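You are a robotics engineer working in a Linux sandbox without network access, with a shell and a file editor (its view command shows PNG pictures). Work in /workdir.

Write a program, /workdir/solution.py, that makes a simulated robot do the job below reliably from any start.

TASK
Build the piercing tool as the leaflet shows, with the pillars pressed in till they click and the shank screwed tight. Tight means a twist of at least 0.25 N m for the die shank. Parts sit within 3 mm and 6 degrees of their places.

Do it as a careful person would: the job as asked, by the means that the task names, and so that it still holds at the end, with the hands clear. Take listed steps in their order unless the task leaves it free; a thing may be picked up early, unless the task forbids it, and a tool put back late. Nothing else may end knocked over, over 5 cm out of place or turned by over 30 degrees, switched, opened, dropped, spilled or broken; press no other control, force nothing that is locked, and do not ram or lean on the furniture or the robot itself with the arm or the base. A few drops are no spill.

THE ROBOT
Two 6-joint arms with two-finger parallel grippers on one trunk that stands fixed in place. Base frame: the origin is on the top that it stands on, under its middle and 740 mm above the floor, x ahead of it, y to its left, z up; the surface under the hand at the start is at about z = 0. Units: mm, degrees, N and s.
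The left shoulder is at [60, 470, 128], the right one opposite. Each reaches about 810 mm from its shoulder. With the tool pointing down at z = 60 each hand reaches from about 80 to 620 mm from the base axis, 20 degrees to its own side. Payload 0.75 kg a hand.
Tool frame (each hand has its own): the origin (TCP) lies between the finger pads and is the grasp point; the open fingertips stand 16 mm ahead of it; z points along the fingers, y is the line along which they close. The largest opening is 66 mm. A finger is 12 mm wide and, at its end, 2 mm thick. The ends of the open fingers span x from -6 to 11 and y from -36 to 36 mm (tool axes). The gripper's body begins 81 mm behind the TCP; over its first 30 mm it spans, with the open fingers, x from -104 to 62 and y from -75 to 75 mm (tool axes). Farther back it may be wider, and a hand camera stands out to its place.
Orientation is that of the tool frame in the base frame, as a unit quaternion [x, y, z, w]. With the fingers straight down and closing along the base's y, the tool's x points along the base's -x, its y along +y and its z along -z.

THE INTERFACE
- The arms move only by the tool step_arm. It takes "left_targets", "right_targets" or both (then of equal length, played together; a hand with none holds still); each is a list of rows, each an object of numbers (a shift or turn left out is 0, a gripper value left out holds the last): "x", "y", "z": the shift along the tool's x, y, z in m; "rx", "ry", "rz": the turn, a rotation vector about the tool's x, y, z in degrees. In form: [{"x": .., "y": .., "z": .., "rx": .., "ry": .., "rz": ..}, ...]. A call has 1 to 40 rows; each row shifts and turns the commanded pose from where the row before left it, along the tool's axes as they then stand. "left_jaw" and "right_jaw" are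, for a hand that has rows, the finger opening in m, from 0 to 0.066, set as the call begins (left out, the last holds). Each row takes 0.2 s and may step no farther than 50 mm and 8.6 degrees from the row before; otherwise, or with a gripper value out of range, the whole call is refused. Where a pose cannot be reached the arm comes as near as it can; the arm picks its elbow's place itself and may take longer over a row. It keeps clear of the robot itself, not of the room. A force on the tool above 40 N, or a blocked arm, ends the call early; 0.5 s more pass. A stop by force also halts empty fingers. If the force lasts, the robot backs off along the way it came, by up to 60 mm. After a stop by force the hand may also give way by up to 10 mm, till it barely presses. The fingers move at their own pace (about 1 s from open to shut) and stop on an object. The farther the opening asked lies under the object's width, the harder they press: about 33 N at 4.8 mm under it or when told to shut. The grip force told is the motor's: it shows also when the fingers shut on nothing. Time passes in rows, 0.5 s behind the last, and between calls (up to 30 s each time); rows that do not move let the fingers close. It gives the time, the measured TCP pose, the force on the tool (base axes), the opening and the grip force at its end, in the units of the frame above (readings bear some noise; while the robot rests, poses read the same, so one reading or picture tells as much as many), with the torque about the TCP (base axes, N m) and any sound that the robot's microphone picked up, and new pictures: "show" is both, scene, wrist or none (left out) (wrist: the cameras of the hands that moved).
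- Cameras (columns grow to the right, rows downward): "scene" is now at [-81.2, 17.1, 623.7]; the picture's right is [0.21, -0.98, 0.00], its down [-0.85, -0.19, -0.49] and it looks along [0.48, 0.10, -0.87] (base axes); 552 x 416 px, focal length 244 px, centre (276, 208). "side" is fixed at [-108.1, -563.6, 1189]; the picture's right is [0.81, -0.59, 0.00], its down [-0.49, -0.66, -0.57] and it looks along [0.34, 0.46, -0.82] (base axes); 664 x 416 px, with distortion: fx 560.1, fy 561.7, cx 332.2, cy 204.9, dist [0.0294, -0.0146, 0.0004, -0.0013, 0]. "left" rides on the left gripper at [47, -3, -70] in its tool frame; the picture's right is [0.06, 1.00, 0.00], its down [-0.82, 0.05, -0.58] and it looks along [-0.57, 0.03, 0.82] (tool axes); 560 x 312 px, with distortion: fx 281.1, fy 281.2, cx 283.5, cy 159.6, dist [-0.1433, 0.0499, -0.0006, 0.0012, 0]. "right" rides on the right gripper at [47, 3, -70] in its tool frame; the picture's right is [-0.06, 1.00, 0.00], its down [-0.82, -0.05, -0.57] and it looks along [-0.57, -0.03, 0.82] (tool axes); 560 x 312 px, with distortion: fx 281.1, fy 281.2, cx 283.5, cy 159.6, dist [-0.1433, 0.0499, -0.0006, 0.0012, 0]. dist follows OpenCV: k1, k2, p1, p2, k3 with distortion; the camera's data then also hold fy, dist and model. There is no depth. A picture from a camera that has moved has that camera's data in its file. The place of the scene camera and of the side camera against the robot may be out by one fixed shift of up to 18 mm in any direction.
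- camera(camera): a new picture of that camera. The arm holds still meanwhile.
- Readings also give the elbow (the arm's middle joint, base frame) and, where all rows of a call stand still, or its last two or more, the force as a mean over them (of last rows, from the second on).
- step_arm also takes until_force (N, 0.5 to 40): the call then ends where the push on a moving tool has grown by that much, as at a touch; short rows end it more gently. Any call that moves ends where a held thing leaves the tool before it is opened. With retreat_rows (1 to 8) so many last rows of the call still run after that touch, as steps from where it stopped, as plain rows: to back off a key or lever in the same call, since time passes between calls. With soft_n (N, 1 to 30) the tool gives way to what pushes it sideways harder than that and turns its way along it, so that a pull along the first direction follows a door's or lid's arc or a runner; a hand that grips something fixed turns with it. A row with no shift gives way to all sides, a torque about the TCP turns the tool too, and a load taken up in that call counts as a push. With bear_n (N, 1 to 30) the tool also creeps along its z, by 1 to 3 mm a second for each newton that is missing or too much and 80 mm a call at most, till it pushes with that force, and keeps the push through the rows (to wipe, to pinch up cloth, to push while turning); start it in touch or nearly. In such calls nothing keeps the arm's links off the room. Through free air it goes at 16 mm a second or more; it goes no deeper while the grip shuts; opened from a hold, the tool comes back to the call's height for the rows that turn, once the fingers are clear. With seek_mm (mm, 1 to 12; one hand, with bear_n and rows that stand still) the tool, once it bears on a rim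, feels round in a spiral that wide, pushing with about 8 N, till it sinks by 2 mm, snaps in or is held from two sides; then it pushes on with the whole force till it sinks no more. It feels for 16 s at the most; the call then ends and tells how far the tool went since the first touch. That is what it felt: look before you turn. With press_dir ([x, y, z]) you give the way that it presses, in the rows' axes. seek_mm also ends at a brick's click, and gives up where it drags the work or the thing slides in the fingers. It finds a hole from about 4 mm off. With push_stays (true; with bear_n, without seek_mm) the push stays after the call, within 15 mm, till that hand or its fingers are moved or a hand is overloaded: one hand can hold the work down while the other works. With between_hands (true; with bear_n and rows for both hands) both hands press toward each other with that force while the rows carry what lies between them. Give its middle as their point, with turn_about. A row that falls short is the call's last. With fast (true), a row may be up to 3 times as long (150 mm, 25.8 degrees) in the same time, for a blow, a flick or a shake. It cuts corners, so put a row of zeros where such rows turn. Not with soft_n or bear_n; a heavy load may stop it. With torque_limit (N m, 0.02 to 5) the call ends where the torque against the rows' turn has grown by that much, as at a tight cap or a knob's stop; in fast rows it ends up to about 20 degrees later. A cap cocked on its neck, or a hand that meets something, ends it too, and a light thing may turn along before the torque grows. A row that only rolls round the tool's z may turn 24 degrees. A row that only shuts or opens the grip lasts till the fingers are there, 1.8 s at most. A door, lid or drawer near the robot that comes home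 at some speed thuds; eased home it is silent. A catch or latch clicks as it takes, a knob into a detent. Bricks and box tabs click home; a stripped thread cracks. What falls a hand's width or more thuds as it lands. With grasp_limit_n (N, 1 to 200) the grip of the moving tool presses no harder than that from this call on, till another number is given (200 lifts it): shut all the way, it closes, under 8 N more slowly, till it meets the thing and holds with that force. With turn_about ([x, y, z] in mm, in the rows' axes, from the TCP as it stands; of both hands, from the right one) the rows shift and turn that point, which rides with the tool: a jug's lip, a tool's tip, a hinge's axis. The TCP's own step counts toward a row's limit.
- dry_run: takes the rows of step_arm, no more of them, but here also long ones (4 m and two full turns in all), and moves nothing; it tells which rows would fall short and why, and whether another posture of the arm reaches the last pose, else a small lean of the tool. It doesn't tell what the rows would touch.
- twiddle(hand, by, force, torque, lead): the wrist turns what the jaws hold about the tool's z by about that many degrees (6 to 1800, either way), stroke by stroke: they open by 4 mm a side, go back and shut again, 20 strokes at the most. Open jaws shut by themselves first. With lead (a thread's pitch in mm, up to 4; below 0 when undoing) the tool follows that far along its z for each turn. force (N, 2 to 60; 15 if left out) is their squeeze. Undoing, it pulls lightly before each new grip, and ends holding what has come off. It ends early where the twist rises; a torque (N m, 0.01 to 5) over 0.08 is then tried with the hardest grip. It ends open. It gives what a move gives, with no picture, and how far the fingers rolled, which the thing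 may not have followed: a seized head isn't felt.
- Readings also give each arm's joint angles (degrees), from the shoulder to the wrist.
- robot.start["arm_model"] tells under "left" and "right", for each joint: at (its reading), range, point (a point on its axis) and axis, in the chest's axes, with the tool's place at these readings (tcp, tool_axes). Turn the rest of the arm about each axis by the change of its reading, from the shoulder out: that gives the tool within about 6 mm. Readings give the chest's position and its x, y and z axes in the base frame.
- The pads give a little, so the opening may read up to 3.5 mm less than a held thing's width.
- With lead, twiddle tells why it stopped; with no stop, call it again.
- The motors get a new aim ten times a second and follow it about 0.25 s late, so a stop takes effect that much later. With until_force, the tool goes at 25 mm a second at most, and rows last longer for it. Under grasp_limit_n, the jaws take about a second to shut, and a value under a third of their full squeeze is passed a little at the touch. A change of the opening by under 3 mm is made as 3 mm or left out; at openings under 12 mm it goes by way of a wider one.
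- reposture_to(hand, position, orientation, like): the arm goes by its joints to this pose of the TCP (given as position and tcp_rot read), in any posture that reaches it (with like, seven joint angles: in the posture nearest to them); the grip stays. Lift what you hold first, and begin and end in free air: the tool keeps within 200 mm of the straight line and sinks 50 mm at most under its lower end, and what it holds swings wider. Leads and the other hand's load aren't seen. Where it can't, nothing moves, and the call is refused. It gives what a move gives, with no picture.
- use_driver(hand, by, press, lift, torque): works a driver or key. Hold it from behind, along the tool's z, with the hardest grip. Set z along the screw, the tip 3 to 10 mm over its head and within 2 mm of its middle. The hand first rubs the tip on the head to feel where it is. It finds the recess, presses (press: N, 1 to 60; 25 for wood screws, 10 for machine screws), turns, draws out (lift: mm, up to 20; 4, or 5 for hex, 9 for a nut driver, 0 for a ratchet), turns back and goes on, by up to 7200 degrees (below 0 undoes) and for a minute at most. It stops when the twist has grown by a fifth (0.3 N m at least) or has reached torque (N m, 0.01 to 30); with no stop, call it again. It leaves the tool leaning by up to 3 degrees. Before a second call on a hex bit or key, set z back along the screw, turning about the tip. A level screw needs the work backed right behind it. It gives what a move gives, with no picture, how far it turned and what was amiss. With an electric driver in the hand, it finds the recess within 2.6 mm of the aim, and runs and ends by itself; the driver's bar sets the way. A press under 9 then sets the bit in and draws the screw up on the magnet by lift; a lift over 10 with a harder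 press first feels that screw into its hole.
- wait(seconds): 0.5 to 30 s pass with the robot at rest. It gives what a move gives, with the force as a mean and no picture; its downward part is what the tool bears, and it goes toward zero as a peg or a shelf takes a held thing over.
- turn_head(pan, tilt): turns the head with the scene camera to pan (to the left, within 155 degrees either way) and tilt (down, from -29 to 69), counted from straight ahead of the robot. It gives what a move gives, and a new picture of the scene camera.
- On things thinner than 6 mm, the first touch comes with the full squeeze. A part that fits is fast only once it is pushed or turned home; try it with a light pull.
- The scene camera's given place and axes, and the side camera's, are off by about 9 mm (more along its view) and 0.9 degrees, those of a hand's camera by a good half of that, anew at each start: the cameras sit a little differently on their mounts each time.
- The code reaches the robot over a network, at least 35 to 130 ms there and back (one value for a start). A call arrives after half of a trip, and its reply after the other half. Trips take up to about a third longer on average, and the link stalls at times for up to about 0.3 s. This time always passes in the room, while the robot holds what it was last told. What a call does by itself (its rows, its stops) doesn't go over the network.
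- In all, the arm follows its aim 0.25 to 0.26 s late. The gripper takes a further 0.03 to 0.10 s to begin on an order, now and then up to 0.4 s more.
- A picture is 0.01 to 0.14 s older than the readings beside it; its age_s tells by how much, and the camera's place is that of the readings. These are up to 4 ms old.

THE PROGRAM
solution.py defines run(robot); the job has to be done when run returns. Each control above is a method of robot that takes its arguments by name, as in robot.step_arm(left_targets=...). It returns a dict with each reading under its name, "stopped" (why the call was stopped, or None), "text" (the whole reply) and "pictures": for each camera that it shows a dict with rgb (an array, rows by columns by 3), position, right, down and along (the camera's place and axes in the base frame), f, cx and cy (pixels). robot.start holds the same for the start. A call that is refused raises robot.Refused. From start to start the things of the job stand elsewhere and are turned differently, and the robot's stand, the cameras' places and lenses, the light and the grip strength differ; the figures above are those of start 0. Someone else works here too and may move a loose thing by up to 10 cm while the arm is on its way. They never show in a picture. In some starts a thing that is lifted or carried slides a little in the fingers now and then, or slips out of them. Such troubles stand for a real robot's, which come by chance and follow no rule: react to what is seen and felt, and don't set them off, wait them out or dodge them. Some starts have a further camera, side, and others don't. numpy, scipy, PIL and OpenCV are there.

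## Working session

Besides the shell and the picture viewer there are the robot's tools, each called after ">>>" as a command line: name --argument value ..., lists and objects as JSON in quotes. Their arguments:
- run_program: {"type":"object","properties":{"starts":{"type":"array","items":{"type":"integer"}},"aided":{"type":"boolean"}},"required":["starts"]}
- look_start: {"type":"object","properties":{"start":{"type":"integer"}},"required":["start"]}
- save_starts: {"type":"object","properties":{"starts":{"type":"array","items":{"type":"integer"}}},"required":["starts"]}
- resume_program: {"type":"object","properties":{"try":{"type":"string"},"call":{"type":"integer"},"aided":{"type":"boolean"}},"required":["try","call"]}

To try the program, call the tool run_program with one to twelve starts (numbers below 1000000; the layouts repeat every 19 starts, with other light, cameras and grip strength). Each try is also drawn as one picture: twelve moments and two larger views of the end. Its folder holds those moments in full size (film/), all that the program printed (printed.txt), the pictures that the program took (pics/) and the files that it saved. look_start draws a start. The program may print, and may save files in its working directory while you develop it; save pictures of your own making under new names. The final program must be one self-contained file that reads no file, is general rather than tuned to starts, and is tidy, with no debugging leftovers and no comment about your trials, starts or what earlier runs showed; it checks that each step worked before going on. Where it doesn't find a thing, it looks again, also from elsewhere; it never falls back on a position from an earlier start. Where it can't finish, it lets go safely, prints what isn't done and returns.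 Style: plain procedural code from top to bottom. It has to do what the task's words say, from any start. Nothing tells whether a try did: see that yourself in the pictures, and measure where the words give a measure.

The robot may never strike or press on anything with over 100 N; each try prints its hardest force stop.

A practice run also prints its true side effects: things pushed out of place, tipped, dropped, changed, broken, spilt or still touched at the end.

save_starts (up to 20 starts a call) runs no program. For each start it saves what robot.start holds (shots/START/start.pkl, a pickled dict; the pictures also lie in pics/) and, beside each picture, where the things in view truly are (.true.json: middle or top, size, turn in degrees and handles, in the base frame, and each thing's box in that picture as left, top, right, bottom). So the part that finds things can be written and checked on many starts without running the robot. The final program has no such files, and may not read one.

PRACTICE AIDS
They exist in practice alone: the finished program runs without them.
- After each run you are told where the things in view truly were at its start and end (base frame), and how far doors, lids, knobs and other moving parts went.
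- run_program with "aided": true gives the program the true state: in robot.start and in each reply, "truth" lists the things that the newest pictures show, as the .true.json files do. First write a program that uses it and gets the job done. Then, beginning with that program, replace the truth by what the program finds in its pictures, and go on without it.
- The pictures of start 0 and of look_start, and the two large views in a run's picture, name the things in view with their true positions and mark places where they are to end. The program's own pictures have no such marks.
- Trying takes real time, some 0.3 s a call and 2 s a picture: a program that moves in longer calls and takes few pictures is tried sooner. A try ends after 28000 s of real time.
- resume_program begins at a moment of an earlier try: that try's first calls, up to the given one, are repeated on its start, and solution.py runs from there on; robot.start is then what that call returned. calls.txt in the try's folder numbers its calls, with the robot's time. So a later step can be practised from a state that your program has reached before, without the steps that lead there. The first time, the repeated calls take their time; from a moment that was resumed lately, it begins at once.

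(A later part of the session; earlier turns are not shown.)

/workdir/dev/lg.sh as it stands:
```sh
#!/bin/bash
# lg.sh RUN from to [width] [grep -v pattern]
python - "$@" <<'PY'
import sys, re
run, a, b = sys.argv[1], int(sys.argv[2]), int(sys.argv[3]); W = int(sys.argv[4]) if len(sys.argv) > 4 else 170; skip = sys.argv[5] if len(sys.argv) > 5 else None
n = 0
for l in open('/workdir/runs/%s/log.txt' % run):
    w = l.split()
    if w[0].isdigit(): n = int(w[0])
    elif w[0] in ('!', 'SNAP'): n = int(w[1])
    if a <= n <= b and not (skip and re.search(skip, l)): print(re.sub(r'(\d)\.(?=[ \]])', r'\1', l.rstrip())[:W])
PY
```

```bash
cd /workdir; cat src/c_move.py; dev/lg.sh 032_start176 477 740 150 | head -150
```

```text
# ---------------------------------------------------------------- moving an arm

ROW_KEYS = ('x', 'y', 'z', 'rx', 'ry', 'rz')
ROW_UNITS = np.repeat([1000, 1], 3)
ROW_GRAIN = np.repeat([0.1, 0.01], 3)   # the robot rounds each row to this


def compliance(angles):
    """How many degrees each joint gives for each newton on the TCP, by base axis."""
    places = forward(np.vstack([angles, angles + 0.01 * np.eye(6)]))[:, :3, 3]
    levers = np.degrees(places[1:] - places[0]) / 0.01 / 1000
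    return np.degrees(levers / STIFFNESS[:, None])


def dead_band(arm, angles):
    """A joint rests while its aim leads it by `middle` plus or minus `half`."""
    middle = (arm.play[:, 0] - weights(angles) * [0, 1.3, 1.3, 0, 2.0, 0]
              + compliance(angles)[:, Z] * 9.81 * arm.load)
    half = (arm.play[:, 1] + [0.26, 0.3, 0.3, 0.12, 0.08, 0.3]
            + abs(weights(angles, arm.load)) * [0, 0.55, 0, 0, 0, 0])
    return middle, np.maximum(half, 0.03)


def learn_dead_band(arm, miss, sides, way):
    """Corrects the dead band of each joint that slid by what it fell short of its goal."""
    drift = np.diag([0.015 + 0.1 * way, 0.004 + 0.01 * way]) ** 2
    for joint, scatter in enumerate([0.06, 0.09, 0.15, 0.18, 0.2, 0.2]):
        doubt = arm.play_doubt[joint] + drift
        if abs(sides[joint]) == 1:
            slope = np.array([1, sides[joint]])
            gain = doubt @ slope / (slope @ doubt @ slope + scatter ** 2)
            arm.play[joint] += gain * np.clip(miss[joint], -0.8, 0.8)
            doubt = doubt - np.outer(gain, slope @ doubt)
        arm.play_doubt[joint] = doubt


def take_aim(arm):
    """Gives the arm a known aim that holds it where it is."""
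    arm.aim, arm.pushing = arm.angles + dead_band(arm, arm.angles)[0], 0
    arm.commanded = forward(arm.aim)
    pose = arm.shoulder @ arm.commanded
    take_in(world.robot.reposture_to(
        hand=arm.name, position=pose[:3, 3].tolist(), like=list(world.reply[arm.name + '_joint angles']),
        orientation=Rotation.from_matrix(pose[:3, :3]).as_quat().tolist()))


def send(arm, aims, jaw=None, **options):
    """Plays joint aims as rows, each making up for the rounding of the last. False if it stopped short."""
    rows, last, commanded = [], arm.aim, arm.commanded
    for aim in aims:
        step = between(forward(last), forward(aim))
        count = int(max(length(step[:3]) / 42, length(step[3:]) / 7.8)) + 1
        for pose in forward(np.linspace(last, aim, count + 1)[1:]):
            row = np.round(between(commanded, pose) / ROW_GRAIN) * ROW_GRAIN
            rows.append(dict(zip(ROW_KEYS, (row / ROW_UNITS).tolist())))
            commanded = commanded @ twist(row)
        last = aim
    if jaw is not None:
        options[arm.name + '_jaw'] = float(np.clip(jaw, 0, 66)) / 1000
    for first in range(0, len(rows), 40):
        take_in(world.robot.step_arm(**{arm.name + '_targets': rows[first:first + 40]}, **options))
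        if world.reply['stopped'] or any('out of reach' in key for key in world.reply):
            take_aim(arm)
            return False
    arm.aim, arm.commanded = last, commanded
    return True


def drive(arm, path, jaw=None, rest=1, push=None, shake=0.0, **options):
    """Leads the joints through a path of readings, ahead of their friction.

    `push` is a downward force to build up; with it the hand is taken to be in touch.
    `shake` swings the wrist's aim round by so many degrees, which frees a part that binds.
    """
    middle, half = dead_band(arm, arm.angles)
    sides = np.clip((arm.aim - arm.angles - middle - arm.pushing) / half, -1, 1)
    start, last, aims = arm.angles, arm.angles, []
    for row, angles in enumerate(path, 1):
        middle, half = dead_band(arm, angles)
        arm.pushing = -compliance(angles)[:, Z] * (push or 0) * min(1, 3 * row / len(path))
        sides = np.clip(sides + (angles - last) / [0.03, 0.06, 0.05, 0.1, 0.1, 0.15], -1, 1)
        leads = np.clip(sides + 2 * arm.pushing / half, -1, 1)
        swing = shake * min(1, row / 2, (len(path) - row) / 3) * np.exp(1.3j * row)
        aims.append(angles + middle + half * leads + arm.pushing + [0, 0, 0, 1.2 * swing.real, swing.imag, 0])
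        last = angles
    done = send(arm, aims + aims[-1:] * rest, jaw, **options)
    if done and push is None:
        hindered = length((forward(last) - forward(arm.angles))[:3, 3]) > 8 and hand_pose(arm)[Z, 3] < 180
        if not hindered:
            learn_dead_band(arm, last - arm.angles, sides, min(1, length(last - start) / 20))
        elif arm.held is None:
            take_aim(arm)
    return done


def relax(arm, jaw=None, rows=2, **options):
    """Takes all strain off the joints, so that the hand stays where it is."""
    arm.pushing = 0
    send(arm, [arm.angles + dead_band(arm, arm.angles)[0]] * rows, jaw, **options)


def eased(count):
    """Shares of a way that begin and end slowly."""
    share = np.arange(1, count + 1) / count
    return share * share * (3 - 2 * share)


def glide(arm, goal, pace=12.0, rows=2, **options):
    """Moves the hand, or the foot of what it holds, along a line by about `pace` mm a row."""
    centre = np.eye(4) if arm.held is None else arm.held.pose
    start = hand_pose(arm) @ centre
    way = between(start, goal @ centre)
    count = int(max(length(way[:3]) / pace, length(way[3:]) / 4.5)) + rows
    path = angles_for(arm, np.array([start @ twist(way * share) for share in eased(count)]) @ inverse(centre))
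    if not within_reach(path[-1], -4):
        raise Trouble(f'the {arm.name} hand cannot reach')
    return drive(arm, path, **options)


def lenient(arm, goal, point):
    """The goal for `point` on the hand, without turns too small for the wrist to make."""
    turn = between(goal, hand_pose(arm))[3:]
    return goal @ shift(*point) @ twist(np.r_[0, 0, 0, np.clip(turn, -0.3, 0.3)]) @ shift(*-point)


def settle(arm, goal, point, within, tries=4):
    """Corrects the hand till `point` on it is level with its goal or right above it."""
    for _ in range(tries):
        miss = (carry(goal, [point]) - carry(hand_pose(arm), [point]))[0]
        if length(miss * [1, 1, within / 2]) < within and length(between(goal, hand_pose(arm))[3:]) < 1:
            return
        glide(arm, lenient(arm, goal, point), pace=3)


def raised(arm, pose, height):
    """Joint angles with the hand at least that high, drawn in if it has to be."""
    pose = shift(z=max(0, height - pose[Z, 3])) @ pose
    wrist = pose[:3, 3] - HAND * pose[:3, Z] - arm.shoulder[:3, 3]
    reach = np.sqrt(max(588 ** 2 - wrist[Z] ** 2, 1))
    if height and length(wrist[:2]) > reach:
        pose = shift(*wrist[:2] * (reach / length(wrist[:2]) - 1)) @ pose
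    return np.clip(angles_for(arm, pose), LOWEST, HIGHEST)


def route(arm, goal, opening):
    """The lowest way through joint space that keeps clear of everything, if need be by a detour."""
    start, end = hand_pose(arm), angles_for(arm, goal)
    things = obstacles()
    points, pads = hand_points(arm, opening)
    ends = np.array([start, goal])
    tight = np.minimum(clearance(ends, points, pads, things), 3) - 1.5
    best = (-np.inf, None)
    near = int(length(goal[:2, 3] - start[:2, 3]) < 60)
    ways = [(height, None) for height in near * (0, 70) + (100, 130, 160, 190, 220, 260, 300)]
    ways += [(height, share) for height in (130, 190, 260) for share in (0.5, 0.1, 0.9)]
    for height, share in ways:
        tops = [raised(arm, pose, height) for pose in ends]
        corners = [arm.angles] + tops[:1] * int(start[Z, 3] < height - 5)
        if share is not None:
            corners.append(raised(arm, shift(x=90) @ hand_pose(arm, tops[0] + share * (tops[1] - tops[0])), height))
        corners += tops[1:] * int(goal[Z, 3] < height - 5) + [end]
        path = np.vstack([np.linspace(a, b, 3 + int(abs(b - a).max() / 1.5))
                          for a, b in zip(corners, corners[1:])])
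        poses = hand_pose(arm, path)
        steps = np.diff(carry(poses, [(0, 0, 0), (60, 0, 0)]), axis=0) * [1, 1, 0.4]
        gone = np.r_[0, np.cumsum(length(steps).max(1))]
        wanted = np.minimum(np.minimum(tight[0] + 0.3 * gone, tight[1] + 0.3 * (gone[-1] - gone)), 20)
        room = np.minimum(clearance(poses, points, pads, things), guard_room(path) + 8)
        spare = (room - wanted).min() - 3 * (share is not None)
        if spare > best[0]:
            best = spare, corners
        if spare >= 0:
            break
    if best[0] < -12 or not within_reach(end, -4):
        raise Trouble(f'the {arm.name} hand has no free way')
    return best[1]


def travel(arm, goal, jaw=None):
    """Takes the hand to a pose through free air."""
    corners = route(arm, goal, max(arm.opening, jaw or 0))
    path = []
    for a, b in zip(corners, corners[1:]):
        way = between(hand_pose(arm, a), hand_pose(arm, b))
        count = int(max(length(way[:3]) / 24, abs(b - a)[:5].max() / 4, abs(b - a)[5] / 5, length(way[3:]) / 5))
        path += [a + share * (b - a) for share in eased(count + 3)]
    arrived = drive(arm, path, jaw, rest=3)
    if arm.held is not None:
        check_grip(arm)
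    if not arrived:
        raise Trouble(f'the {arm.name} arm was stopped on its way')


def over(arm, x, y, z, tilt=0.0, turn=0.0):
    """A hand pose that faces away from the shoulder, the fingers tilted outward."""
    facing = np.degrees(np.arctan2(y - arm.shoulder[Y, 3], x - arm.shoulder[X, 3]))
    return shift(x, y, z) @ about(Z, facing + turn) @ about(Y, 180 - tilt)


def park(arm):
    goal = over(arm, 320, 430 * arm.side, 260)
    if length(goal[:3, 3] - hand_pose(arm)[:3, 3]) > 30:
        travel(arm, goal)


def make_room(arm):
    for other in world.arms:
        if other is not arm:
            park(other)

477 LOOK r [0.1 0.1 0.3 0 -0 0.2] shoe:1.00/1.2/0.8 rack:0.93/0.6/1.0 block:0.93/0.4/0.3 bridge:0.87/0.4/0.2 spring:1.00/0.4/1.0 spring:0.85/0.4/0.5 b
seat bush [0.02 0.05 64.72] err [128 0.4 0.2] z 64 tilt 0/0.6
SNAP 477 plate
==== plate right 16 3.3 t 1033.7
478 r n23 [166 -86 92] miss [-0.3 1 -1.4] F [0 0 1] w 65.7
479 LOOK r [0 -0.3 -0.5 -0.1 0.1 -0] shoe:0.99/1.1/0.4 plate:0.83/0.8/0.9 block:0.72/0.3/0.9 bridge:0.79/0.3/0.4 spring:0.97/0.3/0.5 spring:0.91/0.2/0
480 r n4 [175 -83 64] miss [-0.1 -0.5 0.3] F [0 0 1] w 65.7
481 LOOK r [0 -0.2 -0.1 -0 -0 -0] shoe:0.99/0.7/0.8 plate:0.78/0.7/1.1 block:0.75/0.3/0.7 bridge:0.84/0.3/0.6 spring:0.90/0.3/0.5 spring:0.97/0.3/0.3 
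482 r n8 [183 -78 26] miss [-0.2 0.9 0.7] F [0 -0 1] w 65.7
483 LOOK r [0.3 -0 0.1 0 0 -0.1] shoe:0.91/0.9/0.7 plate:0.81/1.0/1.2 block:0.61/0.3/0.4 spring:0.88/0.3/0.4
484 r n5 [185 -77 19] miss [0.1 0.5 -0.5] F [-0 -0 1] w 65.7
486 r n6 [187 -77 29] miss [-0.1 -1.4 -2.6] F [0 1 -9] w 49.9 push -1.0
487 r n3 [189 -78 30] miss [-0.2 -3.7 -1.5] F [0 -1 -9] w 49.9 push -1.0
488 r n2 [190 -77 31] miss [0.2 -2.1 -0.9] F [-1 0 -8] w 49.9 push -1.0
489 LOOK r [-0.1 -0 -0.1 0 -0 0.1] err [-164.7 340.4 0.6] z 11 tilt 1/1.0 yaw -62.0/-62.1 shoe:0.94/0.6/0.6 plate:0.78/2.6/0.5 block:0.65/0.4/0.6 brid
490 r n33 miss [0.5 1 -1.9] F [1 -0 -5] w 49.9 foot [1 0.7 116.1] err [1.9 1.6 1.1] z 115 tilt 1/0.6 yaw 0.0/-0.1
491 LOOK r [-0.5 0.2 0.1 0.1 -0.1 -0.2] err [2.4 1.8 0.8] z 114 tilt 1/0.5 yaw 0.0/-0.1 plate:0.82/0.7/0.5 shank:0.83/1.2/0.7 punch:0.91/1.2/0.5
492 r n7 miss [0.7 0 -0.7] F [0 -0 -5] w 49.9 foot [0.6 -0.3 94.3] err [0.6 -0.5 1.3] z 93 tilt 1/0.6 yaw -1.0/-0.5
493 LOOK r [0 -0 -0 -0 0 -0.1] err [0.5 -0.5 1] z 92 tilt 1/0.6 yaw -1.0/-0.5 plate:0.75/0.6/0.3 shank:0.89/0.6/0.3 punch:0.97/0.7/0.2
494 r n3 miss [-0.1 0.3 -1] F [5 -0 -7] w 49.9 foot [0.1 0.3 90] err [-1 1.1 1] z 88 tilt 1/0.7 yaw -1.0/-0.4
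495 r n3 miss [-0.1 1.2 -1.1] F [3 -1 -6] w 49.9 push 0.0 foot [0.7 1.1 84.9] err [0.5 1.9 0.9] z 80 tilt 3/0.8 yaw 0.0/-0.4
496 r n3 miss [0.7 1.2 1.9] F [-3 -0 -1] w 49.9 push 1.0 foot [1.4 0.6 83.8] err [2.2 1.5 0.8] z 80 tilt 2/0.8 yaw 0.0/-0.3
497 r n3 miss [0.6 1 2.9] F [-2 0 3] w 49.9 push 1.0 foot [1.4 0.6 83.7] err [2.2 1.5 0.7] z 80 tilt 2/0.8 yaw 0.0/-0.3
498 r n10 miss [1 0.5 1.2] F [-0 1 -1] w 49.9 push 2.5 foot [1.4 -0.2 83.4] err [2.2 -0.2 0.4] z 80 tilt 2/0.6 yaw 0.0/-0.1
499 r n4 miss [0 0.4 -3.1] F [-0 1 -10] w 49.9 foot [0.2 0.5 91.9] err [0.1 1.4 7.9] z 81 tilt 2/0.5 yaw -1.0/-0.6
SLID plate 7.259986014601994 [(np.float64(1.2027264143704282), np.float64(7.259986014601994)), (np.float64(1.1842496031891783), np.float64(7.407506310
500 LOOK r [0 -0.1 -0 0 0 0.1] err [0.7 1.3 0.1] z 81 tilt 2/2.5 yaw -1.0/-0.2 plate:0.82/7.0/0.9 shank:0.87/0.4/0.9 punch:0.97/0.5/0.3
501 r n4 miss [-0 0.4 -4.5] F [8 1 -6] w 49.9 foot [0 0.4 86.5] err [0.2 1.2 0.5] z 84 tilt 1/0.9 yaw 0.0/-0.1
502 r n3 miss [-0 0.4 -4.4] F [5 0 -9] w 49.9 foot [0.1 0.5 86.6] err [0.2 1.2 0.6] z 84 tilt 1/0.9 yaw 0.0/-0.1
503 r n3 miss [0 0.7 -2.4] F [2 1 -10] w 49.9 foot [0.3 0.7 88.6] err [0.4 1.5 0.6] z 84 tilt 2/0.9 yaw -1.0/-0.1
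504 r n3 miss [-0.2 0.7 0.4] F [7 1 -8] w 49.9 push 0.0 foot [0.4 0.7 86.4] err [0.3 1.6 0.4] z 82 tilt 2/0.4 yaw -1.0/-0.4
505 r n3 miss [0.5 0.3 0.5] F [1 1 3] w 49.9 push 1.0 foot [0.7 -0 83.9] err [1.6 0.9 0.9] z 80 tilt 2/0.4 yaw 0.0/-0.1
506 r n3 miss [0.7 0.3 2.9] F [1 0 5] w 49.9 push 1.0 foot [0.9 -0.2 83.9] err [1.7 -0.2 0.9] z 80 tilt 2/0.5 yaw 0.0/-0.1
507 r n10 miss [0.9 0.3 1.3] F [1 -0 1] w 49.9 push 2.5 foot [1 -0.4 83.7] err [1.8 -0.3 0.7] z 79 tilt 2/0.6 yaw 0.0/0.1
508 r n4 miss [-0.5 0.3 -2.1] F [1 -0 -10] w 49.9 foot [0.5 0.6 92.9] err [0.3 1.6 0.9] z 89 tilt 2/0.4 yaw -1.0/-0.2
509 LOOK r [-0 -0 0.1 0 0 -0.1] err [1.8 1.6 0.1] z 89 tilt 2/2.4 yaw -1.0/-0.2 plate:0.77/7.2/0.6 shank:0.89/0.6/0.3 punch:0.90/0.7/0.4
510 r n3 miss [-0.2 -0 -0.3] F [6 1 -6] w 49.9 foot [0.5 0.1 90.7] err [0.6 1.1 0.7] z 89 tilt 1/0.4 yaw -1.0/-0.5
511 r n4 miss [-0.3 0.2 0.2] F [-1 0 -6] w 49.9 push 0.0 foot [0.7 0.4 86.2] err [0.7 1.3 1.2] z 83 tilt 2/0.1 yaw -1.0/-0.3
512 r n3 miss [0.2 0.4 0.4] F [2 1 1] w 49.9 push 1.0 foot [0.5 0.2 83.6] err [0.4 1.2 0.6] z 79 tilt 2/0.3 yaw -1.0/-0.3
513 r n3 miss [0.7 0.5 3] F [0 0 2] w 49.9 push 1.0 foot [0.9 -0 83.6] err [1.8 1 0.6] z 79 tilt 2/0.4 yaw -1.0/-0.3
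514 r n10 miss [0.9 0.2 1.3] F [2 1 1] w 49.9 push 2.5 foot [1 -0.5 83.5] err [1.8 -0.3 1.5] z 79 tilt 2/0.7 yaw 0.0/0.1
515 r n4 miss [1.2 0.6 -2.1] F [3 0 -10] w 49.9 foot [0.8 0.5 92.9] err [1.6 1.5 0.9] z 87 tilt 4/0.5 yaw -1.0/-0.3
516 LOOK r [0 0 0 -0 0 0] err [2.7 1.7 0.7] z 87 tilt 4/3.9 yaw -1.0/-0.4 plate:0.73/7.3/1.2 shank:0.92/0.6/0.2 punch:0.94/0.8/0.2
517 r n3 miss [0.6 0.6 1.4] F [8 0 -8] w 49.9 foot [0.5 0.6 92.4] err [0.4 1.6 0.4] z 89 tilt 2/0.3 yaw -1.0/-0.4
518 r n2 miss [0.7 0.6 1.6] F [8 0 -6] w 49.9 foot [0.4 0.6 92.6] err [0.3 1.6 0.6] z 89 tilt 2/0.3 yaw -1.0/-0.4
519 r n2 miss [0.6 0.8 1.5] F [7 2 -8] w 49.9 foot [0.4 0.8 92.5] err [0.3 1.8 0.5] z 89 tilt 2/0.4 yaw -1.0/-0.5
520 r n5 miss [0.9 0.6 3.4] F [1 2 -5] w 49.9 push 0.0 foot [0.8 0.5 89.5] err [0.5 1.6 0.5] z 86 tilt 2/0.9 yaw -1.0/-0.4
521 r n3 miss [0 0.8 2.7] F [-2 1 -7] w 49.9 push 1.0 foot [0.8 0.6 89.2] err [0.5 1.7 1.2] z 86 tilt 2/0.9 yaw -1.0/-0.4
522 r n10 miss [-0.8 1.2 -1.3] F [-0 -0 -5] w 49.9 push 2.5 foot [-0 1.3 86.4] err [-0.1 3.4 1.4] z 83 tilt 1/0.3 yaw -1.0/-0.1
523 r n3 miss [-0.6 0.8 1.2] F [-0 1 -4] w 49.9 push 1.0 foot [0.1 1 84.6] err [-0 3.1 0.6] z 79 tilt 3/0.6 yaw 0.0/0.2
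524 r n3 miss [-0.4 0.8 2.9] F [-1 1 -4] w 49.9 push 1.0 foot [0.2 0.8 84.5] err [0 1.9 1.5] z 79 tilt 3/0.7 yaw 0.0/0.2
525 r n10 miss [-0.2 0.3 1] F [-1 1 -2] w 49.9 push 2.5 foot [-0.1 0.2 84] err [-0.2 1.4 1] z 79 tilt 3/0.9 yaw 0.0/0.6
526 r n4 miss [0.4 1.8 0.4] F [2 2 -10] w 49.9 foot [1.5 0.4 95.4] err [3.3 1.5 1.4] z 82 tilt 8/0.6 yaw 0.0/0.3
527 LOOK r [-0.1 -0 0.1 0 -0 -0] err [4.3 1.5 0.5] z 83 tilt 8/7.8 yaw 0.0/0.0 plate:0.68/7.4/1.5 shank:0.89/0.6/0.3 punch:0.93/0.9/0.4
528 r n3 miss [0.6 -0.6 1.1] F [6 1 -7] w 49.9 foot [0.3 -1.7 92.1] err [0.3 -2.7 0.1] z 92 tilt 0/0.2 yaw -1.0/-0.4
529 r n2 miss [0.2 0.4 1.2] F [7 -0 -8] w 49.9 foot [0.5 -0.7 92.2] err [0.5 -0.6 0.2] z 92 tilt 0/0.2 yaw -1.0/-0.3
530 r n5 miss [0.2 0.9 2.1] F [0 0 -6] w 49.9 push 0.0 foot [0.9 -0.3 88.1] err [0.8 -0.3 0.1] z 87 tilt 0/0.4 yaw 0.0/-0.2
531 r n3 miss [-0 -0.2 -0.6] F [1 -0 -0] w 49.9 push 1.0 foot [0 -0.1 84.6] err [-0.2 0.9 0.6] z 83 tilt 1/0.6 yaw -1.0/-0.3
532 r n3 miss [0.1 -0.1 3] F [-0 -0 0] w 49.9 push 1.0 foot [0.1 -0.1 84.6] err [-0.1 0.9 0.6] z 83 tilt 1/0.7 yaw -1.0/-0.3
533 r n10 miss [-0.1 0.5 1.2] F [-2 -1 -1] w 49.9 push 2.5 foot [0.2 0.3 84.3] err [0.1 1.4 0.3] z 82 tilt 1/0.4 yaw 0.0/-0.1
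534 r n4 miss [-0.7 0.6 0.6] F [0 -0 -9] w 49.9 foot [0.4 1.8 95.6] err [1.2 3.8 1.6] z 86 tilt 6/0.4 yaw -1.0/-0.4
535 LOOK r [0.1 0.1 0 -0 0 0.1] err [2.2 3.8 0.4] z 87 tilt 6/5.5 yaw -1.0/-0.6 plate:0.71/8.1/1.3
536 r n4 miss [0.1 0.3 0.1] F [5 1 -8] w 49.9 foot [1 1 91.1] err [1.9 3 0.1] z 91 tilt 0/0.2 yaw -1.0/-0.7
537 r n4 miss [-0.1 0.1 0.9] F [1 0 -4] w 49.9 push 0.0 foot [0.8 0.8 87] err [0.7 1.9 -0] z 86 tilt 1/0.5 yaw -1.0/-0.4
538 r n3 miss [-1.1 0.5 0.8] F [-1 1 0] w 49.9 push 1.0 foot [-0.6 1.2 84.8] err [-1.7 3.1 0.8] z 83 tilt 1/0.3 yaw -1.0/-0.4
539 r n3 miss [-0.6 0.3 3] F [-4 0 -3] w 49.9 push 1.0 foot [-0.2 0.6 84.8] err [-1.4 1.6 0.8] z 83 tilt 1/0.4 yaw -1.0/-0.3
540 r n10 miss [-0.5 -0.2 1.5] F [-3 -1 -1] w 49.9 push 2.5 foot [-0.6 -0.1 84.8] err [-1.6 1.1 0.8] z 83 tilt 1/0.6 yaw 0.0/0.4
542 r n7 [363 -42 148] miss [-0.6 -2.9 3.2] F [3 0 -0] w 58.9
543 r n12 [377 -58 140] miss [-0.3 -3.3 2] F [-5 -0 -1] w 65.7
544 LOOK r [-0.5 0.2 0.2 -0 -0 0] shoe:1.00/1.0/0.6 plate:0.81/5.5/2.5 block:0.91/0.4/0.3 bridge:0.94/0.5/0.9 shank:0.83/0.5/1.0 spring:0.89/0.5/1.3 p
545 r n23 [309 -14 151] miss [0.3 -1 4.8] F [-0 -1 -2] w 65.7
546 LOOK r [0.4 0.4 -0.2 0.1 -0.1 0.3] shoe:1.00/1.0/0.4 rack:0.96/0.6/1.1 plate:0.84/0.7/1.7 block:0.89/0.3/0.2 bridge:0.57/0.3/0.3 spring:1.00/0.3/0
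guess None (0.8094390918468607, True) [-1.06 0.13 85.08] 0.9884084689326196
guess (0, 0.6, 0.8) (0.34934689907952976, True) [0.6 0.13 69.93] 1.4381093933614717
guess (4.5, 4.5, 2) (0.8242543760695159, True) [-0.85 0.06 84.74] 0.7290249051683133
guess (13.5, 4.5, 2) (0.8220026284520621, True) [-0.85 0.08 84.79] 0.7198396743713075
seat plate [-0.85 0.06 84.74] err [-1.7 1.1 0.7] z 83 tilt 1/0.7 yaw 0.0/0.2
547 r n16 [364 -38 128] miss [0.2 -1 -2.2] F [-6 -0 -2] w 29.8
548 LOOK r [0.2 -0.3 0.1 0.1 0 -0.2] plate:0.87/1.4/1.1 shank:0.88/0.7/0.9 punch:0.88/0.7/1.6 pillar:0.68/1.0/1.0 pillar:0.59/0.5/0.5
549 r n4 [363 -39 118] miss [-0.8 -1.4 -0.3] F [6 -0 1] w 0.0
550 r n2 [363 -38 118] miss [0 -0.6 0] F [-4 -0 -1] w 0.0
551 r n5 [361 -37 113] miss [-0.6 0.7 -2.2] F [1 -0 6] w 0.0 push 1.0
552 r n5 [362 -37 113] miss [-0.5 0.7 3] F [1 0 10] w 0.0 push 1.0
553 r n5 [362 -37 113] miss [-0.4 0.8 3] F [-1 1 14] w 0.0 push 5.0
554 r n5 [362 -37 113] miss [-0.4 0.8 3] F [-2 1 15] w 0.0 push 9.0
555 r n5 [362 -37 113] miss [-0.5 0.7 3.1] F [-1 -0 18] w 0.0 push 13.0
556 r n5 [362 -37 113] miss [-0.5 0.7 2.9] F [1 0 24] w 0.0 push 17.0
557 r n5 [362 -37 113] miss [-0.5 0.7 3.1] F [-1 1 27] w 0.0 push 21.0
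558 r n5 [362 -37 113] miss [-0.5 0.6 3] F [1 2 34] w 0.0 push 25.0
559 r n5 [362 -37 113] miss [-0.5 0.6 3] F [-1 1 34] w 0.0 push 29.0
561 r n5 [362 -37 131] miss [-0.4 0.8 0.1] F [-6 1 -2] w 0.0
pressed []
562 r n9 [374 -58 145] miss [-0.6 -0.7 -1.2] F [4 0 0] w 66.0
563 LOOK r [-0.2 0.4 -0.3 -0.1 0 0.1] shoe:0.96/0.9/0.5 plate:0.79/2.0/1.5 block:0.88/0.4/0.2 bridge:0.59/0.4/0.6 shank:0.86/0.5/0.3 spring:1.00/0.5/0
564 r n23 [307 -14 146] miss [-1.1 0.5 0.3] F [1 -0 -0] w 66.0
565 LOOK r [0.6 -0.2 -0.1 0 -0.1 0.1] shoe:1.00/1.0/0.4 rack:0.97/0.5/1.2 plate:0.88/0.7/1.7 block:0.88/0.3/0.1 bridge:0.58/0.3/0.4 spring:1.00/0.3/0.
guess None (0.7983870292487352, True) [-1.14 0.05 84.09] 1.802557400140742
guess (0, 0.6, 0.8) (0.3071524538360276, True) [0.67 -0.04 69.38] 1.7735174085031968
guess (4.5, 4.5, 2) (0.7938233175049161, True) [-0.84 -0.13 83.65] 1.7304618747437317
guess (13.5, 4.5, 2) (0.8007947781766422, True) [-0.84 -0.11 83.71] 1.7289961423554003
seat plate [-0.84 -0.11 83.71] err [-1.3 -0.3 0.7] z 81 tilt 2/1.7 yaw 0.0/0.4
566 r n23 [364 -36 129] miss [1.4 0 -1.1] F [6 0 1] w 30.1
567 LOOK r [-0.1 -0.4 0.3 0.1 0.1 -0.1] plate:0.86/1.4/1.1 shank:0.88/0.7/0.8 punch:0.94/0.6/1.1 pillar:0.65/1.0/0.5 pillar:0.62/0.5/0.1
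568 r n4 [363 -37 119] miss [0.5 -0.4 1.3] F [6 0 1] w 0.0
569 r n5 [363 -38 115] miss [-0.3 -0.2 -1.1] F [5 -0 0] w 0.0 push 1.0
570 r n5 [362 -38 113] miss [-0.8 0.7 0.9] F [-1 -0 8] w 0.0 push 1.0
571 r n5 [362 -37 113] miss [-0.7 0.7 3] F [-1 0 10] w 0.0 push 1.0
572 r n5 [362 -37 113] miss [-0.6 0.6 3] F [1 1 14] w 0.0 push 5.0
573 r n5 [362 -37 113] miss [-0.6 0.6 3] F [-1 0 17] w 0.0 push 9.0
574 r n5 [362 -38 113] miss [-0.7 0.5 3.1] F [-4 1 18] w 0.0 push 13.0
575 r n5 [362 -38 113] miss [-0.7 0.6 3] F [-3 1 23] w 0.0 push 17.0
576 r n5 [362 -38 113] miss [-0.6 0.5 3] F [-1 1 28] w 0.0 push 21.0
577 r n5 [362 -38 113] miss [-0.6 0.4 3] F [-2 1 32] w 0.0 push 25.0
578 r n5 [362 -38 113] miss [-0.6 0.3 3] F [-1 0 36] w 0.0 push 29.0
580 r n5 [362 -37 129] miss [-0.6 0.7 -1.1] F [-6 -1 -1] w 0.0
pressed []
581 r n9 [376 -57 145] miss [-0.1 -1.5 -0.6] F [5 0 1] w 66.0
582 LOOK r [-0.2 0.7 -0.3 -0 -0 -0] shoe:1.00/0.9/0.7 plate:0.81/2.1/1.7 block:1.00/0.4/0.4 bridge:0.85/0.4/1.1 shank:0.89/0.4/0.6 spring:1.00/0.5/0.4
583 r n23 [307 -15 146] miss [-2.2 0.9 0.5] F [1 -0 -0] w 66.0
584 LOOK r [0.4 -0.3 -0.2 0.1 -0.1 0.2] shoe:1.00/1.0/0.6 rack:0.97/0.5/1.1 plate:0.88/0.7/1.6 block:0.86/0.3/0.3 bridge:0.63/0.3/0.3 spring:1.00/0.3/
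guess None (0.8025479833716932, True) [-1.02 -0.28 84.04] 1.8841525678708413
guess (0, 0.6, 0.8) (0.3076581728869471, False) [0 -0 69] 0.02309767197017951
guess (4.5, 4.5, 2) (0.8059422323237295, True) [-0.78 -0.34 83.8] 1.8691579841312884
guess (13.5, 4.5, 2) (0.8101357342370974, True) [-0.78 -0.32 83.85] 1.8614607546482185
seat plate [-0.78 -0.32 83.85] err [-1.2 -0.4 0.8] z 80 tilt 2/1.9 yaw 0.0/0.5
585 r n24 [364 -36 129] miss [1.2 0 -1.2] F [6 0 1] w 30.1
586 LOOK r [-0 -0.1 0.2 0 0 -0.1] plate:0.88/1.4/0.8 shank:0.88/0.7/1.0 punch:0.94/0.6/0.9 pillar:0.64/1.0/0.8 pillar:0.63/0.5/0.3
587 r n4 [364 -37 119] miss [0.8 -0.4 1.4] F [6 0 0] w 0.0
588 r n2 [364 -37 117] miss [0.2 -0.6 -0.4] F [6 0 -0] w 0.0
589 r n5 [363 -38 114] miss [-0.5 0.3 0.1] F [4 0 1] w 0.0 push 1.0
590 r n5 [363 -37 113] miss [-0.3 0.5 1.5] F [-1 0 7] w 0.0 push 1.0
591 r n5 [363 -37 113] miss [-0.3 0.5 3] F [-3 1 11] w 0.0 push 5.0
592 r n5 [363 -37 113] miss [-0.2 0.4 3] F [-0 0 16] w 0.0 push 9.0
593 r n5 [363 -37 113] miss [-0.3 0.3 3] F [-0 1 20] w 0.0 push 13.0
594 r n5 [363 -37 113] miss [-0.3 0.3 3] F [-0 1 25] w 0.0 push 17.0
595 r n5 [363 -37 113] miss [-0.2 0.2 3] F [1 1 30] w 0.0 push 21.0
596 r n5 [363 -37 113] miss [-0.2 0.2 3.1] F [-2 1 32] w 0.0 push 25.0
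597 r n5 [363 -37 113] miss [-0.1 0.1 2.9] F [1 1 37] w 0.0 push 29.0
599 r n5 [363 -37 131] miss [0.6 0.1 0.3] F [-6 0 -1] w 0.0
pressed []
600 r n9 [375 -56 145] miss [-0.1 -0.1 -0.7] F [6 0 1] w 66.0
601 LOOK r [-0.2 0.3 -0.1 0.1 0 0] shoe:0.96/0.9/0.3 plate:0.77/2.0/1.6 block:1.00/0.4/0.2 bridge:0.96/0.4/1.0 shank:0.89/0.4/0.5 pillar:0.72/0.8/0.3 
602 r n23 [307 -14 146] miss [-1.5 1 0.4] F [1 -0 -1] w 66.0
603 LOOK r [0.3 -0.2 -0.2 0 -0.1 0.2] shoe:1.00/1.0/0.5 rack:0.97/0.6/0.9 plate:0.85/0.7/1.4 block:0.86/0.3/0.2 bridge:0.60/0.3/0.6 spring:1.00/0.3/0.
guess None (0.777283418048983, True) [-0.88 -0.51 83.91] 1.978999217702649
guess (0, 0.6, 0.8) (0.2963697003907171, False) [0 -0 69] 0.024711322007383928
guess (4.5, 4.5, 2) (0.7784555836180975, True) [-0.68 -0.41 83.81] 1.9752979194092761
guess (13.5, 4.5, 2) (0.7788029928612553, True) [-0.68 -0.37 83.86] 1.9723525956192693
seat plate [-0.68 -0.37 83.86] err [-0.1 -0.5 0.8] z 80 tilt 2/2.0 yaw 1.0/0.7
TROUBLE the plate does not sitTraceback (most recent call last):
  File "<stdin>", line 8, in <module>
BrokenPipeError: [Errno 32] Broken pipe
```

```bash
cd /workdir; dev/lg.sh 032_start176 603 740 150 'guess|LOOK' | head -150
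```

```text
seat plate [-0.68 -0.37 83.86] err [-0.1 -0.5 0.8] z 80 tilt 2/2.0 yaw 1.0/0.7
TROUBLE the plate does not sit
605 r n6 [303 -15 186] miss [0.5 -0.6 0.5] F [-0 0 -2] w 66.0
SNAP 605 plate
==== plate right 16 2.5 t 1290.4
606 r n20 [366 -18 181] miss [2.9 -0.8 2.8] F [-1 0 -0] w 66.0
608 r n4 [362 -13 147] miss [-1.2 0.8 -0.5] F [1 -0 1] w 66.0
610 r n8 [364 -3 108] miss [-0.1 -0.6 -1] F [-0 0 2] w 66.0
612 r n4 [364 -2 102] miss [-0.9 -0.5 -0.4] F [1 -0 2] w 66.0
613 r n2 [363 -2 101] miss [-0.5 -0.1 -1.5] F [-4 0 -1] w 66.0
615 r n6 miss [0.3 0.1 -4.5] F [7 -0 -7] w 49.9 push -1.0 foot [-0.4 -0.3 92.4] err [-1.3 -0.6 0.4] z 91 tilt 1/1.1 yaw 0.0/0.5
616 r n6 miss [-0.1 0.5 -6.4] F [3 -2 -10] w 49.9 push -1.0 foot [-0.5 0.3 99] err [-1.4 -0.1 0] z 97 tilt 1/1.4 yaw 0.0/0.2
617 r n6 miss [-0.1 0.8 -6.1] F [1 -2 -9] w 49.9 push -1.0 foot [-0.4 0.6 106] err [-1.2 0.1 0.9] z 104 tilt 2/1.6 yaw 0.0/-0.1
618 r n4 miss [-0 0.3 -4.8] F [0 -0 -10] w 49.9 push -1.0 foot [-0.5 0.1 109.1] err [-1.4 -0.4 1.1] z 107 tilt 2/1.5 yaw 0.0/0.3
619 r n11 miss [1.3 0.6 -3.4] F [7 -1 -7] w 49.9 push -2.0 foot [0.9 -0.4 110.5] err [1.9 -0.7 0.5] z 107 tilt 2/1.1 yaw 1.0/0.4
620 r n11 miss [1.9 1.2 0.5] F [4 -3 -8] w 49.9 push -4.0 foot [2.2 -0.3 114.4] err [4 -1.6 0.4] z 110 tilt 2/1.5 yaw 1.0/0.3
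622 r n4 miss [0 1.4 -7.1] F [8 0 -7] w 49.9 foot [0.8 1.4 110.9] err [0.8 2.2 0.9] z 110 tilt 1/0.8 yaw 0.0/-0.3
624 r n6 miss [0.3 1.4 -1.3] F [-1 -0 -7] w 49.9 foot [1.1 1.2 93.7] err [1 1.9 0.7] z 92 tilt 1/0.9 yaw -1.0/-0.4
626 r n3 miss [0.7 1.1 0.9] F [6 1 -7] w 49.9 foot [1.2 0.6 91.9] err [1.1 1.4 0.9] z 91 tilt 1/0.6 yaw 0.0/-0.2
627 r n2 miss [0.3 1.5 -0.8] F [9 0 -7] w 49.9 foot [1.1 1.2 90.2] err [1 2 0.2] z 89 tilt 1/0.8 yaw -1.0/-0.3
628 r n2 miss [0.2 1.6 -1] F [9 1 -8] w 49.9 foot [1.2 1.2 90] err [1 2.1 1] z 88 tilt 1/0.8 yaw -1.0/-0.3
629 r n4 miss [0.6 1.4 1.7] F [-1 -0 -2] w 49.9 push 0.0 foot [1.4 0.9 87.8] err [1.2 1.8 0.7] z 87 tilt 1/0.9 yaw 0.0/-0.2
630 r n3 miss [0.4 1.3 2.8] F [1 1 -2] w 49.9 push 1.0 foot [1.4 0.9 87.5] err [2.2 1.8 0.5] z 86 tilt 1/0.8 yaw 0.0/-0.2
631 r n10 miss [-0.6 0.6 -2] F [0 1 -3] w 49.9 push 2.5 foot [0 0.8 84.1] err [-0 1.7 1.1] z 81 tilt 2/0.3 yaw 0.0/-0.1
632 r n3 miss [-0.3 0.7 2.9] F [-1 -0 2] w 49.9 push 1.0 foot [0.2 0.7 84] err [0.1 1.6 1] z 80 tilt 2/0.4 yaw 0.0/-0.1
633 r n10 miss [-0.2 0.5 1.3] F [1 1 4] w 49.9 push 2.5 foot [0.1 0.5 83.8] err [0.1 1.4 0.8] z 80 tilt 2/0.1 yaw 0.0/0.3
634 r n4 miss [0.3 0.3 0.9] F [4 -0 -8] w 49.9 foot [0.4 0.2 95.9] err [0.4 0.1 0.9] z 92 tilt 2/0.3 yaw 0.0/0.2
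636 r n4 miss [-0.5 0.5 -1.5] F [7 1 -6] w 49.9 foot [-0.2 0.8 89.5] err [-1.1 1.6 0.5] z 89 tilt 1/0.7 yaw 0.0/0.1
637 r n2 miss [-0.4 0.5 -1.2] F [1 -0 -10] w 49.9 foot [-0 0.7 89.8] err [-1 1.5 -0.2] z 89 tilt 1/0.7 yaw 0.0/0.1
638 r n2 miss [-0.1 0.4 -0.7] F [1 -0 -9] w 49.9 foot [0.2 0.5 90.3] err [-0.8 1.3 0.3] z 90 tilt 1/0.6 yaw 0.0/0.1
639 r n4 miss [-0.7 0.7 0.4] F [4 -0 -6] w 49.9 push 0.0 foot [-0.1 1 86.4] err [-1.1 1.9 0.4] z 86 tilt 0/0.3 yaw 0.0/-0.0
640 r n3 miss [-0.2 0.7 1.7] F [1 0 -2] w 49.9 push 1.0 foot [0.2 0.7 85.1] err [-0.8 1.6 0.1] z 84 tilt 1/0.3 yaw 0.0/0.1
641 r n3 miss [-0.1 0.8 2.3] F [1 1 -2] w 49.9 push 1.0 foot [0.4 0.7 84.4] err [-0.6 1.6 0.4] z 82 tilt 1/0.2 yaw 0.0/0.1
642 r n3 miss [-0.1 0.6 2.6] F [1 1 -2] w 49.9 push 1.0 foot [0.3 0.6 84] err [-0.7 1.5 -0] z 81 tilt 2/0.4 yaw 0.0/-0.0
643 r n10 miss [-0.1 0.6 1.1] F [-1 -0 2] w 49.9 push 2.5 foot [0.3 0.4 83.6] err [-0.7 1.4 0.6] z 80 tilt 2/0.1 yaw 0.0/0.3
644 r n4 miss [-0.6 0 -2.9] F [3 1 -11] w 49.9 foot [0.1 0.5 92.1] err [-0.8 1.3 0.1] z 88 tilt 2/0.5 yaw 0.0/0.3
646 r n2 miss [-0.2 0 0.2] F [7 -1 -7] w 49.9 foot [0.5 0.2 91.2] err [-0.3 0 0.2] z 90 tilt 1/0.7 yaw 0.0/0.3
647 r n4 miss [-0.5 -0.1 1.9] F [4 -1 -7] w 49.9 push 0.0 foot [0.2 0.2 87.9] err [-0.7 1.1 -0.1] z 87 tilt 1/0.3 yaw 0.0/0.4
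648 r n3 miss [-0 0.6 -0.1] F [2 1 -2] w 49.9 push 1.0 foot [0.3 0.4 84.8] err [-0.6 1.4 -0.2] z 84 tilt 0/0.3 yaw 0.0/0.4
649 r n3 miss [0.2 0.5 2.7] F [0 -1 -2] w 49.9 push 1.0 foot [0.4 0.2 84.5] err [-0.5 1.2 0.5] z 83 tilt 1/0.3 yaw 0.0/0.6
650 r n10 miss [0.2 0.2 0.5] F [1 1 -1] w 49.9 push 2.5 foot [0.2 -0.1 83.5] err [-0.7 1 0.5] z 80 tilt 2/0.6 yaw 0.0/0.7
651 r n4 miss [0.4 0.6 -4.1] F [5 1 -11] w 49.9 foot [0 0.8 90.9] err [-0.9 1.8 -0.1] z 88 tilt 2/0.4 yaw 0.0/0.1
653 r n2 miss [0.4 0.6 0.3] F [7 -1 -8] w 49.9 foot [0.2 0.9 91.3] err [-0.8 1.8 0.3] z 91 tilt 0/0.2 yaw 0.0/0.0
654 r n2 miss [0.3 0.7 0.4] F [7 1 -8] w 49.9 foot [0.1 1 91.4] err [-0.9 1.9 0.4] z 91 tilt 0/0.2 yaw 0.0/0.0
655 r n2 miss [0.4 0.8 0.7] F [7 -0 -8] w 49.9 foot [0.3 1 91.7] err [-0.8 1.9 -0.3] z 91 tilt 0/0.1 yaw 0.0/-0.0
656 r n4 miss [0.3 0.4 1.9] F [-1 0 -6] w 49.9 push 0.0 foot [0.1 0.7 87.9] err [-1.1 1.6 -0.1] z 87 tilt 0/0.5 yaw 0.0/-0.1
657 r n3 miss [-0.2 0.7 0.9] F [1 1 -1] w 49.9 push 1.0 foot [0.4 0.7 85.8] err [-0.8 1.6 -0.2] z 85 tilt 0/0.5 yaw 0.0/0.0
658 r n3 miss [-0.2 0.6 1.4] F [2 2 -2] w 49.9 push 1.0 foot [0.3 0.6 84.2] err [-0.9 1.6 0.2] z 82 tilt 1/0.6 yaw 0.0/0.0
659 r n3 miss [-0.2 0.8 2.2] F [-0 0 0] w 49.9 push 1.0 foot [0.4 0.8 83.4] err [-0.8 1.8 0.4] z 81 tilt 2/0.7 yaw 0.0/0.1
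660 r n3 miss [-0.2 0.8 3.1] F [-3 1 -4] w 49.9 push 1.0 foot [0.4 0.8 83.5] err [-0.8 1.8 0.5] z 80 tilt 2/0.7 yaw 0.0/0.1
661 r n10 miss [-0.1 0.7 1.3] F [-1 -0 -2] w 49.9 push 2.5 foot [0.3 0.5 83.3] err [-0.8 1.7 0.3] z 80 tilt 2/0.7 yaw 0.0/0.4
662 r n4 miss [-0.4 1.3 -1.8] F [5 1 -12] w 49.9 foot [0.5 0.5 93.2] err [-0.6 1.5 0.2] z 90 tilt 2/0.4 yaw 0.0/0.2
664 r n3 miss [-0.5 1 0.9] F [6 -0 -6] w 49.9 foot [0.2 0.3 91.9] err [-0.8 1.3 -0.1] z 91 tilt 1/0.3 yaw 0.0/0.1
665 r n2 miss [-0.6 0.8 -0.7] F [-4 0 -7] w 49.9 foot [0.1 0.2 90.3] err [-0.9 1.2 0.3] z 89 tilt 0/0.3 yaw 0.0/0.3
666 r n2 miss [-0.8 1 -0.7] F [-3 1 -8] w 49.9 foot [-0.1 0.4 90.3] err [-1 1.4 0.3] z 89 tilt 1/0.4 yaw 0.0/0.3
667 r n4 miss [-1 1 -0.5] F [-0 0 -5] w 49.9 push 0.0 foot [-0.1 0.7 85.5] err [-1 1.5 0.5] z 85 tilt 1/0.5 yaw 0.0/0.2
668 r n3 miss [-0.4 0.3 2.1] F [2 0 -3] w 49.9 push 1.0 foot [-0.2 0.5 84.7] err [-1.1 1.4 0.7] z 82 tilt 1/0.2 yaw 0.0/0.3
669 r n3 miss [-0.4 0.3 2.6] F [1 2 -3] w 49.9 push 1.0 foot [-0.2 0.5 84.3] err [-1.2 1.4 0.3] z 81 tilt 2/0.2 yaw 0.0/0.4
670 r n10 miss [-0.2 0.2 0.6] F [2 1 0] w 49.9 push 2.5 foot [-0.1 0.2 83.4] err [-1 1.2 0.3] z 80 tilt 2/0.4 yaw 0.0/0.8
671 r n4 miss [-0.8 -0.4 -1.9] F [4 1 -11] w 49.9 foot [-0.2 0.9 93.1] err [-1.2 1.9 0.1] z 90 tilt 2/0.3 yaw 0.0/0.1
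673 r n3 miss [-0.4 -0.5 0.4] F [5 1 -7] w 49.9 foot [-0 0.5 91.4] err [-1 1.5 0.4] z 91 tilt 1/0.4 yaw 0.0/-0.1
674 r n4 miss [-0.5 -0.2 0.4] F [1 -1 -6] w 49.9 push 0.0 foot [0.2 0.9 86.5] err [-0.8 1.8 0.5] z 86 tilt 0/0.0 yaw 0.0/-0.3
675 r n3 miss [-0.3 0.7 1.2] F [-0 1 -2] w 49.9 push 1.0 foot [0.1 0.7 84.6] err [-0.8 1.7 -0.4] z 84 tilt 1/0.3 yaw 0.0/0.0
676 r n3 miss [-0.3 0.4 1.9] F [-0 1 1] w 49.9 push 1.0 foot [0 0.5 83.5] err [-0.9 1.5 0.5] z 80 tilt 2/0.3 yaw 0.0/0.2
677 r n3 miss [0.2 0.4 3] F [-0 1 1] w 49.9 push 1.0 foot [0.4 0.2 83.5] err [0.5 1.3 0.5] z 80 tilt 2/0.3 yaw 0.0/0.2
678 r n10 miss [-0.1 0.3 1.4] F [1 1 1] w 49.9 push 2.5 foot [-0 0.2 83.4] err [-0.9 1.4 0.4] z 80 tilt 2/0.8 yaw 0.0/0.5
680 r n7 [363 -30 145] miss [-0.9 -2.1 5.2] F [4 -1 1] w 58.9
681 r n8 [376 -58 141] miss [-0.4 -2.3 3] F [-4 0 -1] w 65.7
683 r n23 [309 -14 151] miss [0.2 -1.5 6.3] F [1 -0 -1] w 65.7
seat plate [-0.79 0.34 83.42] err [-1.2 1.4 0.4] z 80 tilt 2/2.2 yaw 0.0/0.3
685 r n17 [362 -36 127] miss [-0.3 0.4 -4.8] F [0 0 1] w 29.8
687 r n3 [363 -36 120] miss [0.2 0 2] F [6 0 0] w 0.0
688 r n2 [363 -36 118] miss [-0 -0.3 -0.3] F [6 -0 0] w 0.0
689 r n5 [363 -37 114] miss [-0.4 -1.1 -1.3] F [0 0 1] w 0.0 push 1.0
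690 r n5 [363 -36 113] miss [0.3 -0.9 2.4] F [1 -0 10] w 0.0 push 1.0
691 r n5 [363 -36 113] miss [0.1 -0.9 3] F [1 -0 15] w 0.0 push 5.0
692 r n5 [363 -36 113] miss [0 -0.9 3] F [0 1 14] w 0.0 push 9.0
693 r n5 [363 -36 113] miss [-0.1 -0.9 3] F [2 1 20] w 0.0 push 13.0
694 r n5 [363 -37 113] miss [-0.2 -0.9 3] F [2 2 21] w 0.0 push 17.0
695 r n5 [363 -36 113] miss [-0.3 -0.8 3] F [2 1 27] w 0.0 push 21.0
696 r n5 [363 -36 113] miss [-0.3 -0.7 3] F [1 1 28] w 0.0 push 25.0
697 r n5 [363 -36 113] miss [-0.4 -0.6 3.1] F [3 1 30] w 0.0 push 29.0
699 r n5 [362 -36 131] miss [-0.2 0.3 0] F [-4 1 -1] w 0.0
pressed []
700 r n9 [375 -56 149] miss [0.2 -0.5 4.3] F [-1 0 -2] w 66.0
702 r n23 [307 -14 146] miss [-1.1 0.4 0.6] F [1 -0 -1] w 66.0
seat plate [-0.79 0.24 83.24] err [-1.2 1.1 0.2] z 80 tilt 2/2.2 yaw 0.0/0.4
704 r n24 [363 -37 128] miss [0.2 -0.6 -1.9] F [7 0 1] w 30.1
706 r n4 [363 -37 117] miss [0.3 -0.6 -0.2] F [6 -1 0] w 0.0
707 r n5 [363 -37 116] miss [0.4 -0.3 1.4] F [4 -0 1] w 0.0 push 1.0
708 r n5 [362 -37 112] miss [-0.3 -0 -0.4] F [1 -0 12] w 0.0 push 5.0
709 r n5 [362 -37 112] miss [0.1 0.1 3] F [0 -1 15] w 0.0 push 5.0
710 r n5 [362 -37 112] miss [0.2 0.2 3] F [-2 1 18] w 0.0 push 9.0
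711 r n5 [362 -37 112] miss [0.3 0 2.9] F [-1 0 22] w 0.0 push 13.0
712 r n5 [362 -37 112] miss [0.4 0.2 3.3] F [-1 0 26] w 0.0 push 17.0
713 r n5 [362 -37 112] miss [0.5 0.1 3] F [0 1 31] w 0.0 push 21.0
! 714 step_arm {'stopped': 'stopped in row 6 (right hand): the force on the tool passed its limit at 40 N (the readings are from after the stop); the 
715 r n5 [362 -39 98] miss [-1.7 -0.3 -11.5] F [-2 0 -1] w 0.0 push 25.0
717 r n8 [362 -37 129] miss [0.1 0.3 -1.1] F [-0 -0 -2] w 0.0
pressed []
718 r n9 [375 -56 142] miss [0.9 -0.2 0.8] F [4 0 0] w 66.0
720 r n30 [309 -14 134] miss [0.7 -0.4 -0.3] F [1 0 1] w 66.0
seat plate [0.06 0.14 71.34] err [-0.3 1.1 0.3] z 69 tilt 1/1.2 yaw 0.0/0.2
722 r n21 [320 -430 262] miss [-0.4 0 2] F [2 0 1] w 66.0
723 l n20 [366 32 118] miss [1.6 0.6 0.2] F [-5 0 -1] w 30.1
725 l n5 [365 33 104] miss [0 0.3 -0.2] F [5 0 0] w 0.0
726 l n5 [364 34 102] miss [-1 -0.1 0] F [1 -0 1] w 0.0 push 1.0
727 l n5 [365 32 100] miss [0.9 -0.5 1.3] F [-1 0 4] w 0.0 push 1.0
728 l n5 [365 32 100] miss [0.8 -0.3 2.9] F [3 -1 12] w 0.0 push 5.0
729 l n5 [365 32 99] miss [0.8 -0.3 2.1] F [1 0 13] w 0.0 push 9.0
730 l n5 [365 32 97] miss [0.7 0 0.9] F [-1 1 16] w 0.0 push 13.0
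731 l n4 [365 33 97] miss [0.6 0.2 0.9] F [-1 2 21] w 0.0 push 17.0
732 l n4 [365 33 97] miss [0.5 0.2 1] F [-1 3 22] w 0.0 push 21.0
733 l n4 [366 33 97] miss [0.5 0.4 1] F [2 3 30] w 0.0 push 25.0
734 l n4 [366 33 97] miss [0.4 0.7 1.2] F [-3 3 27] w 0.0 push 29.0
736 l n6 [365 34 115] miss [-0.3 0.6 -2.4] F [-3 -0 -1] w 0.0
pressed []
737 l n26 [309 10 132] miss [0 0.3 0.2] F [1 0 1] w 66.0
739 l n31 [375 52 132] miss [0.6 0.2 1.2] F [0 -0 1] w 66.0
seat plate [-0.07 0.43 69.69] err [-0.1 1.3 0.7] z 69 tilt 0/0.3 yaw 0.0/0.2
SNAP 740 punch
==== punch right 8 1.4 t 1561.1
```

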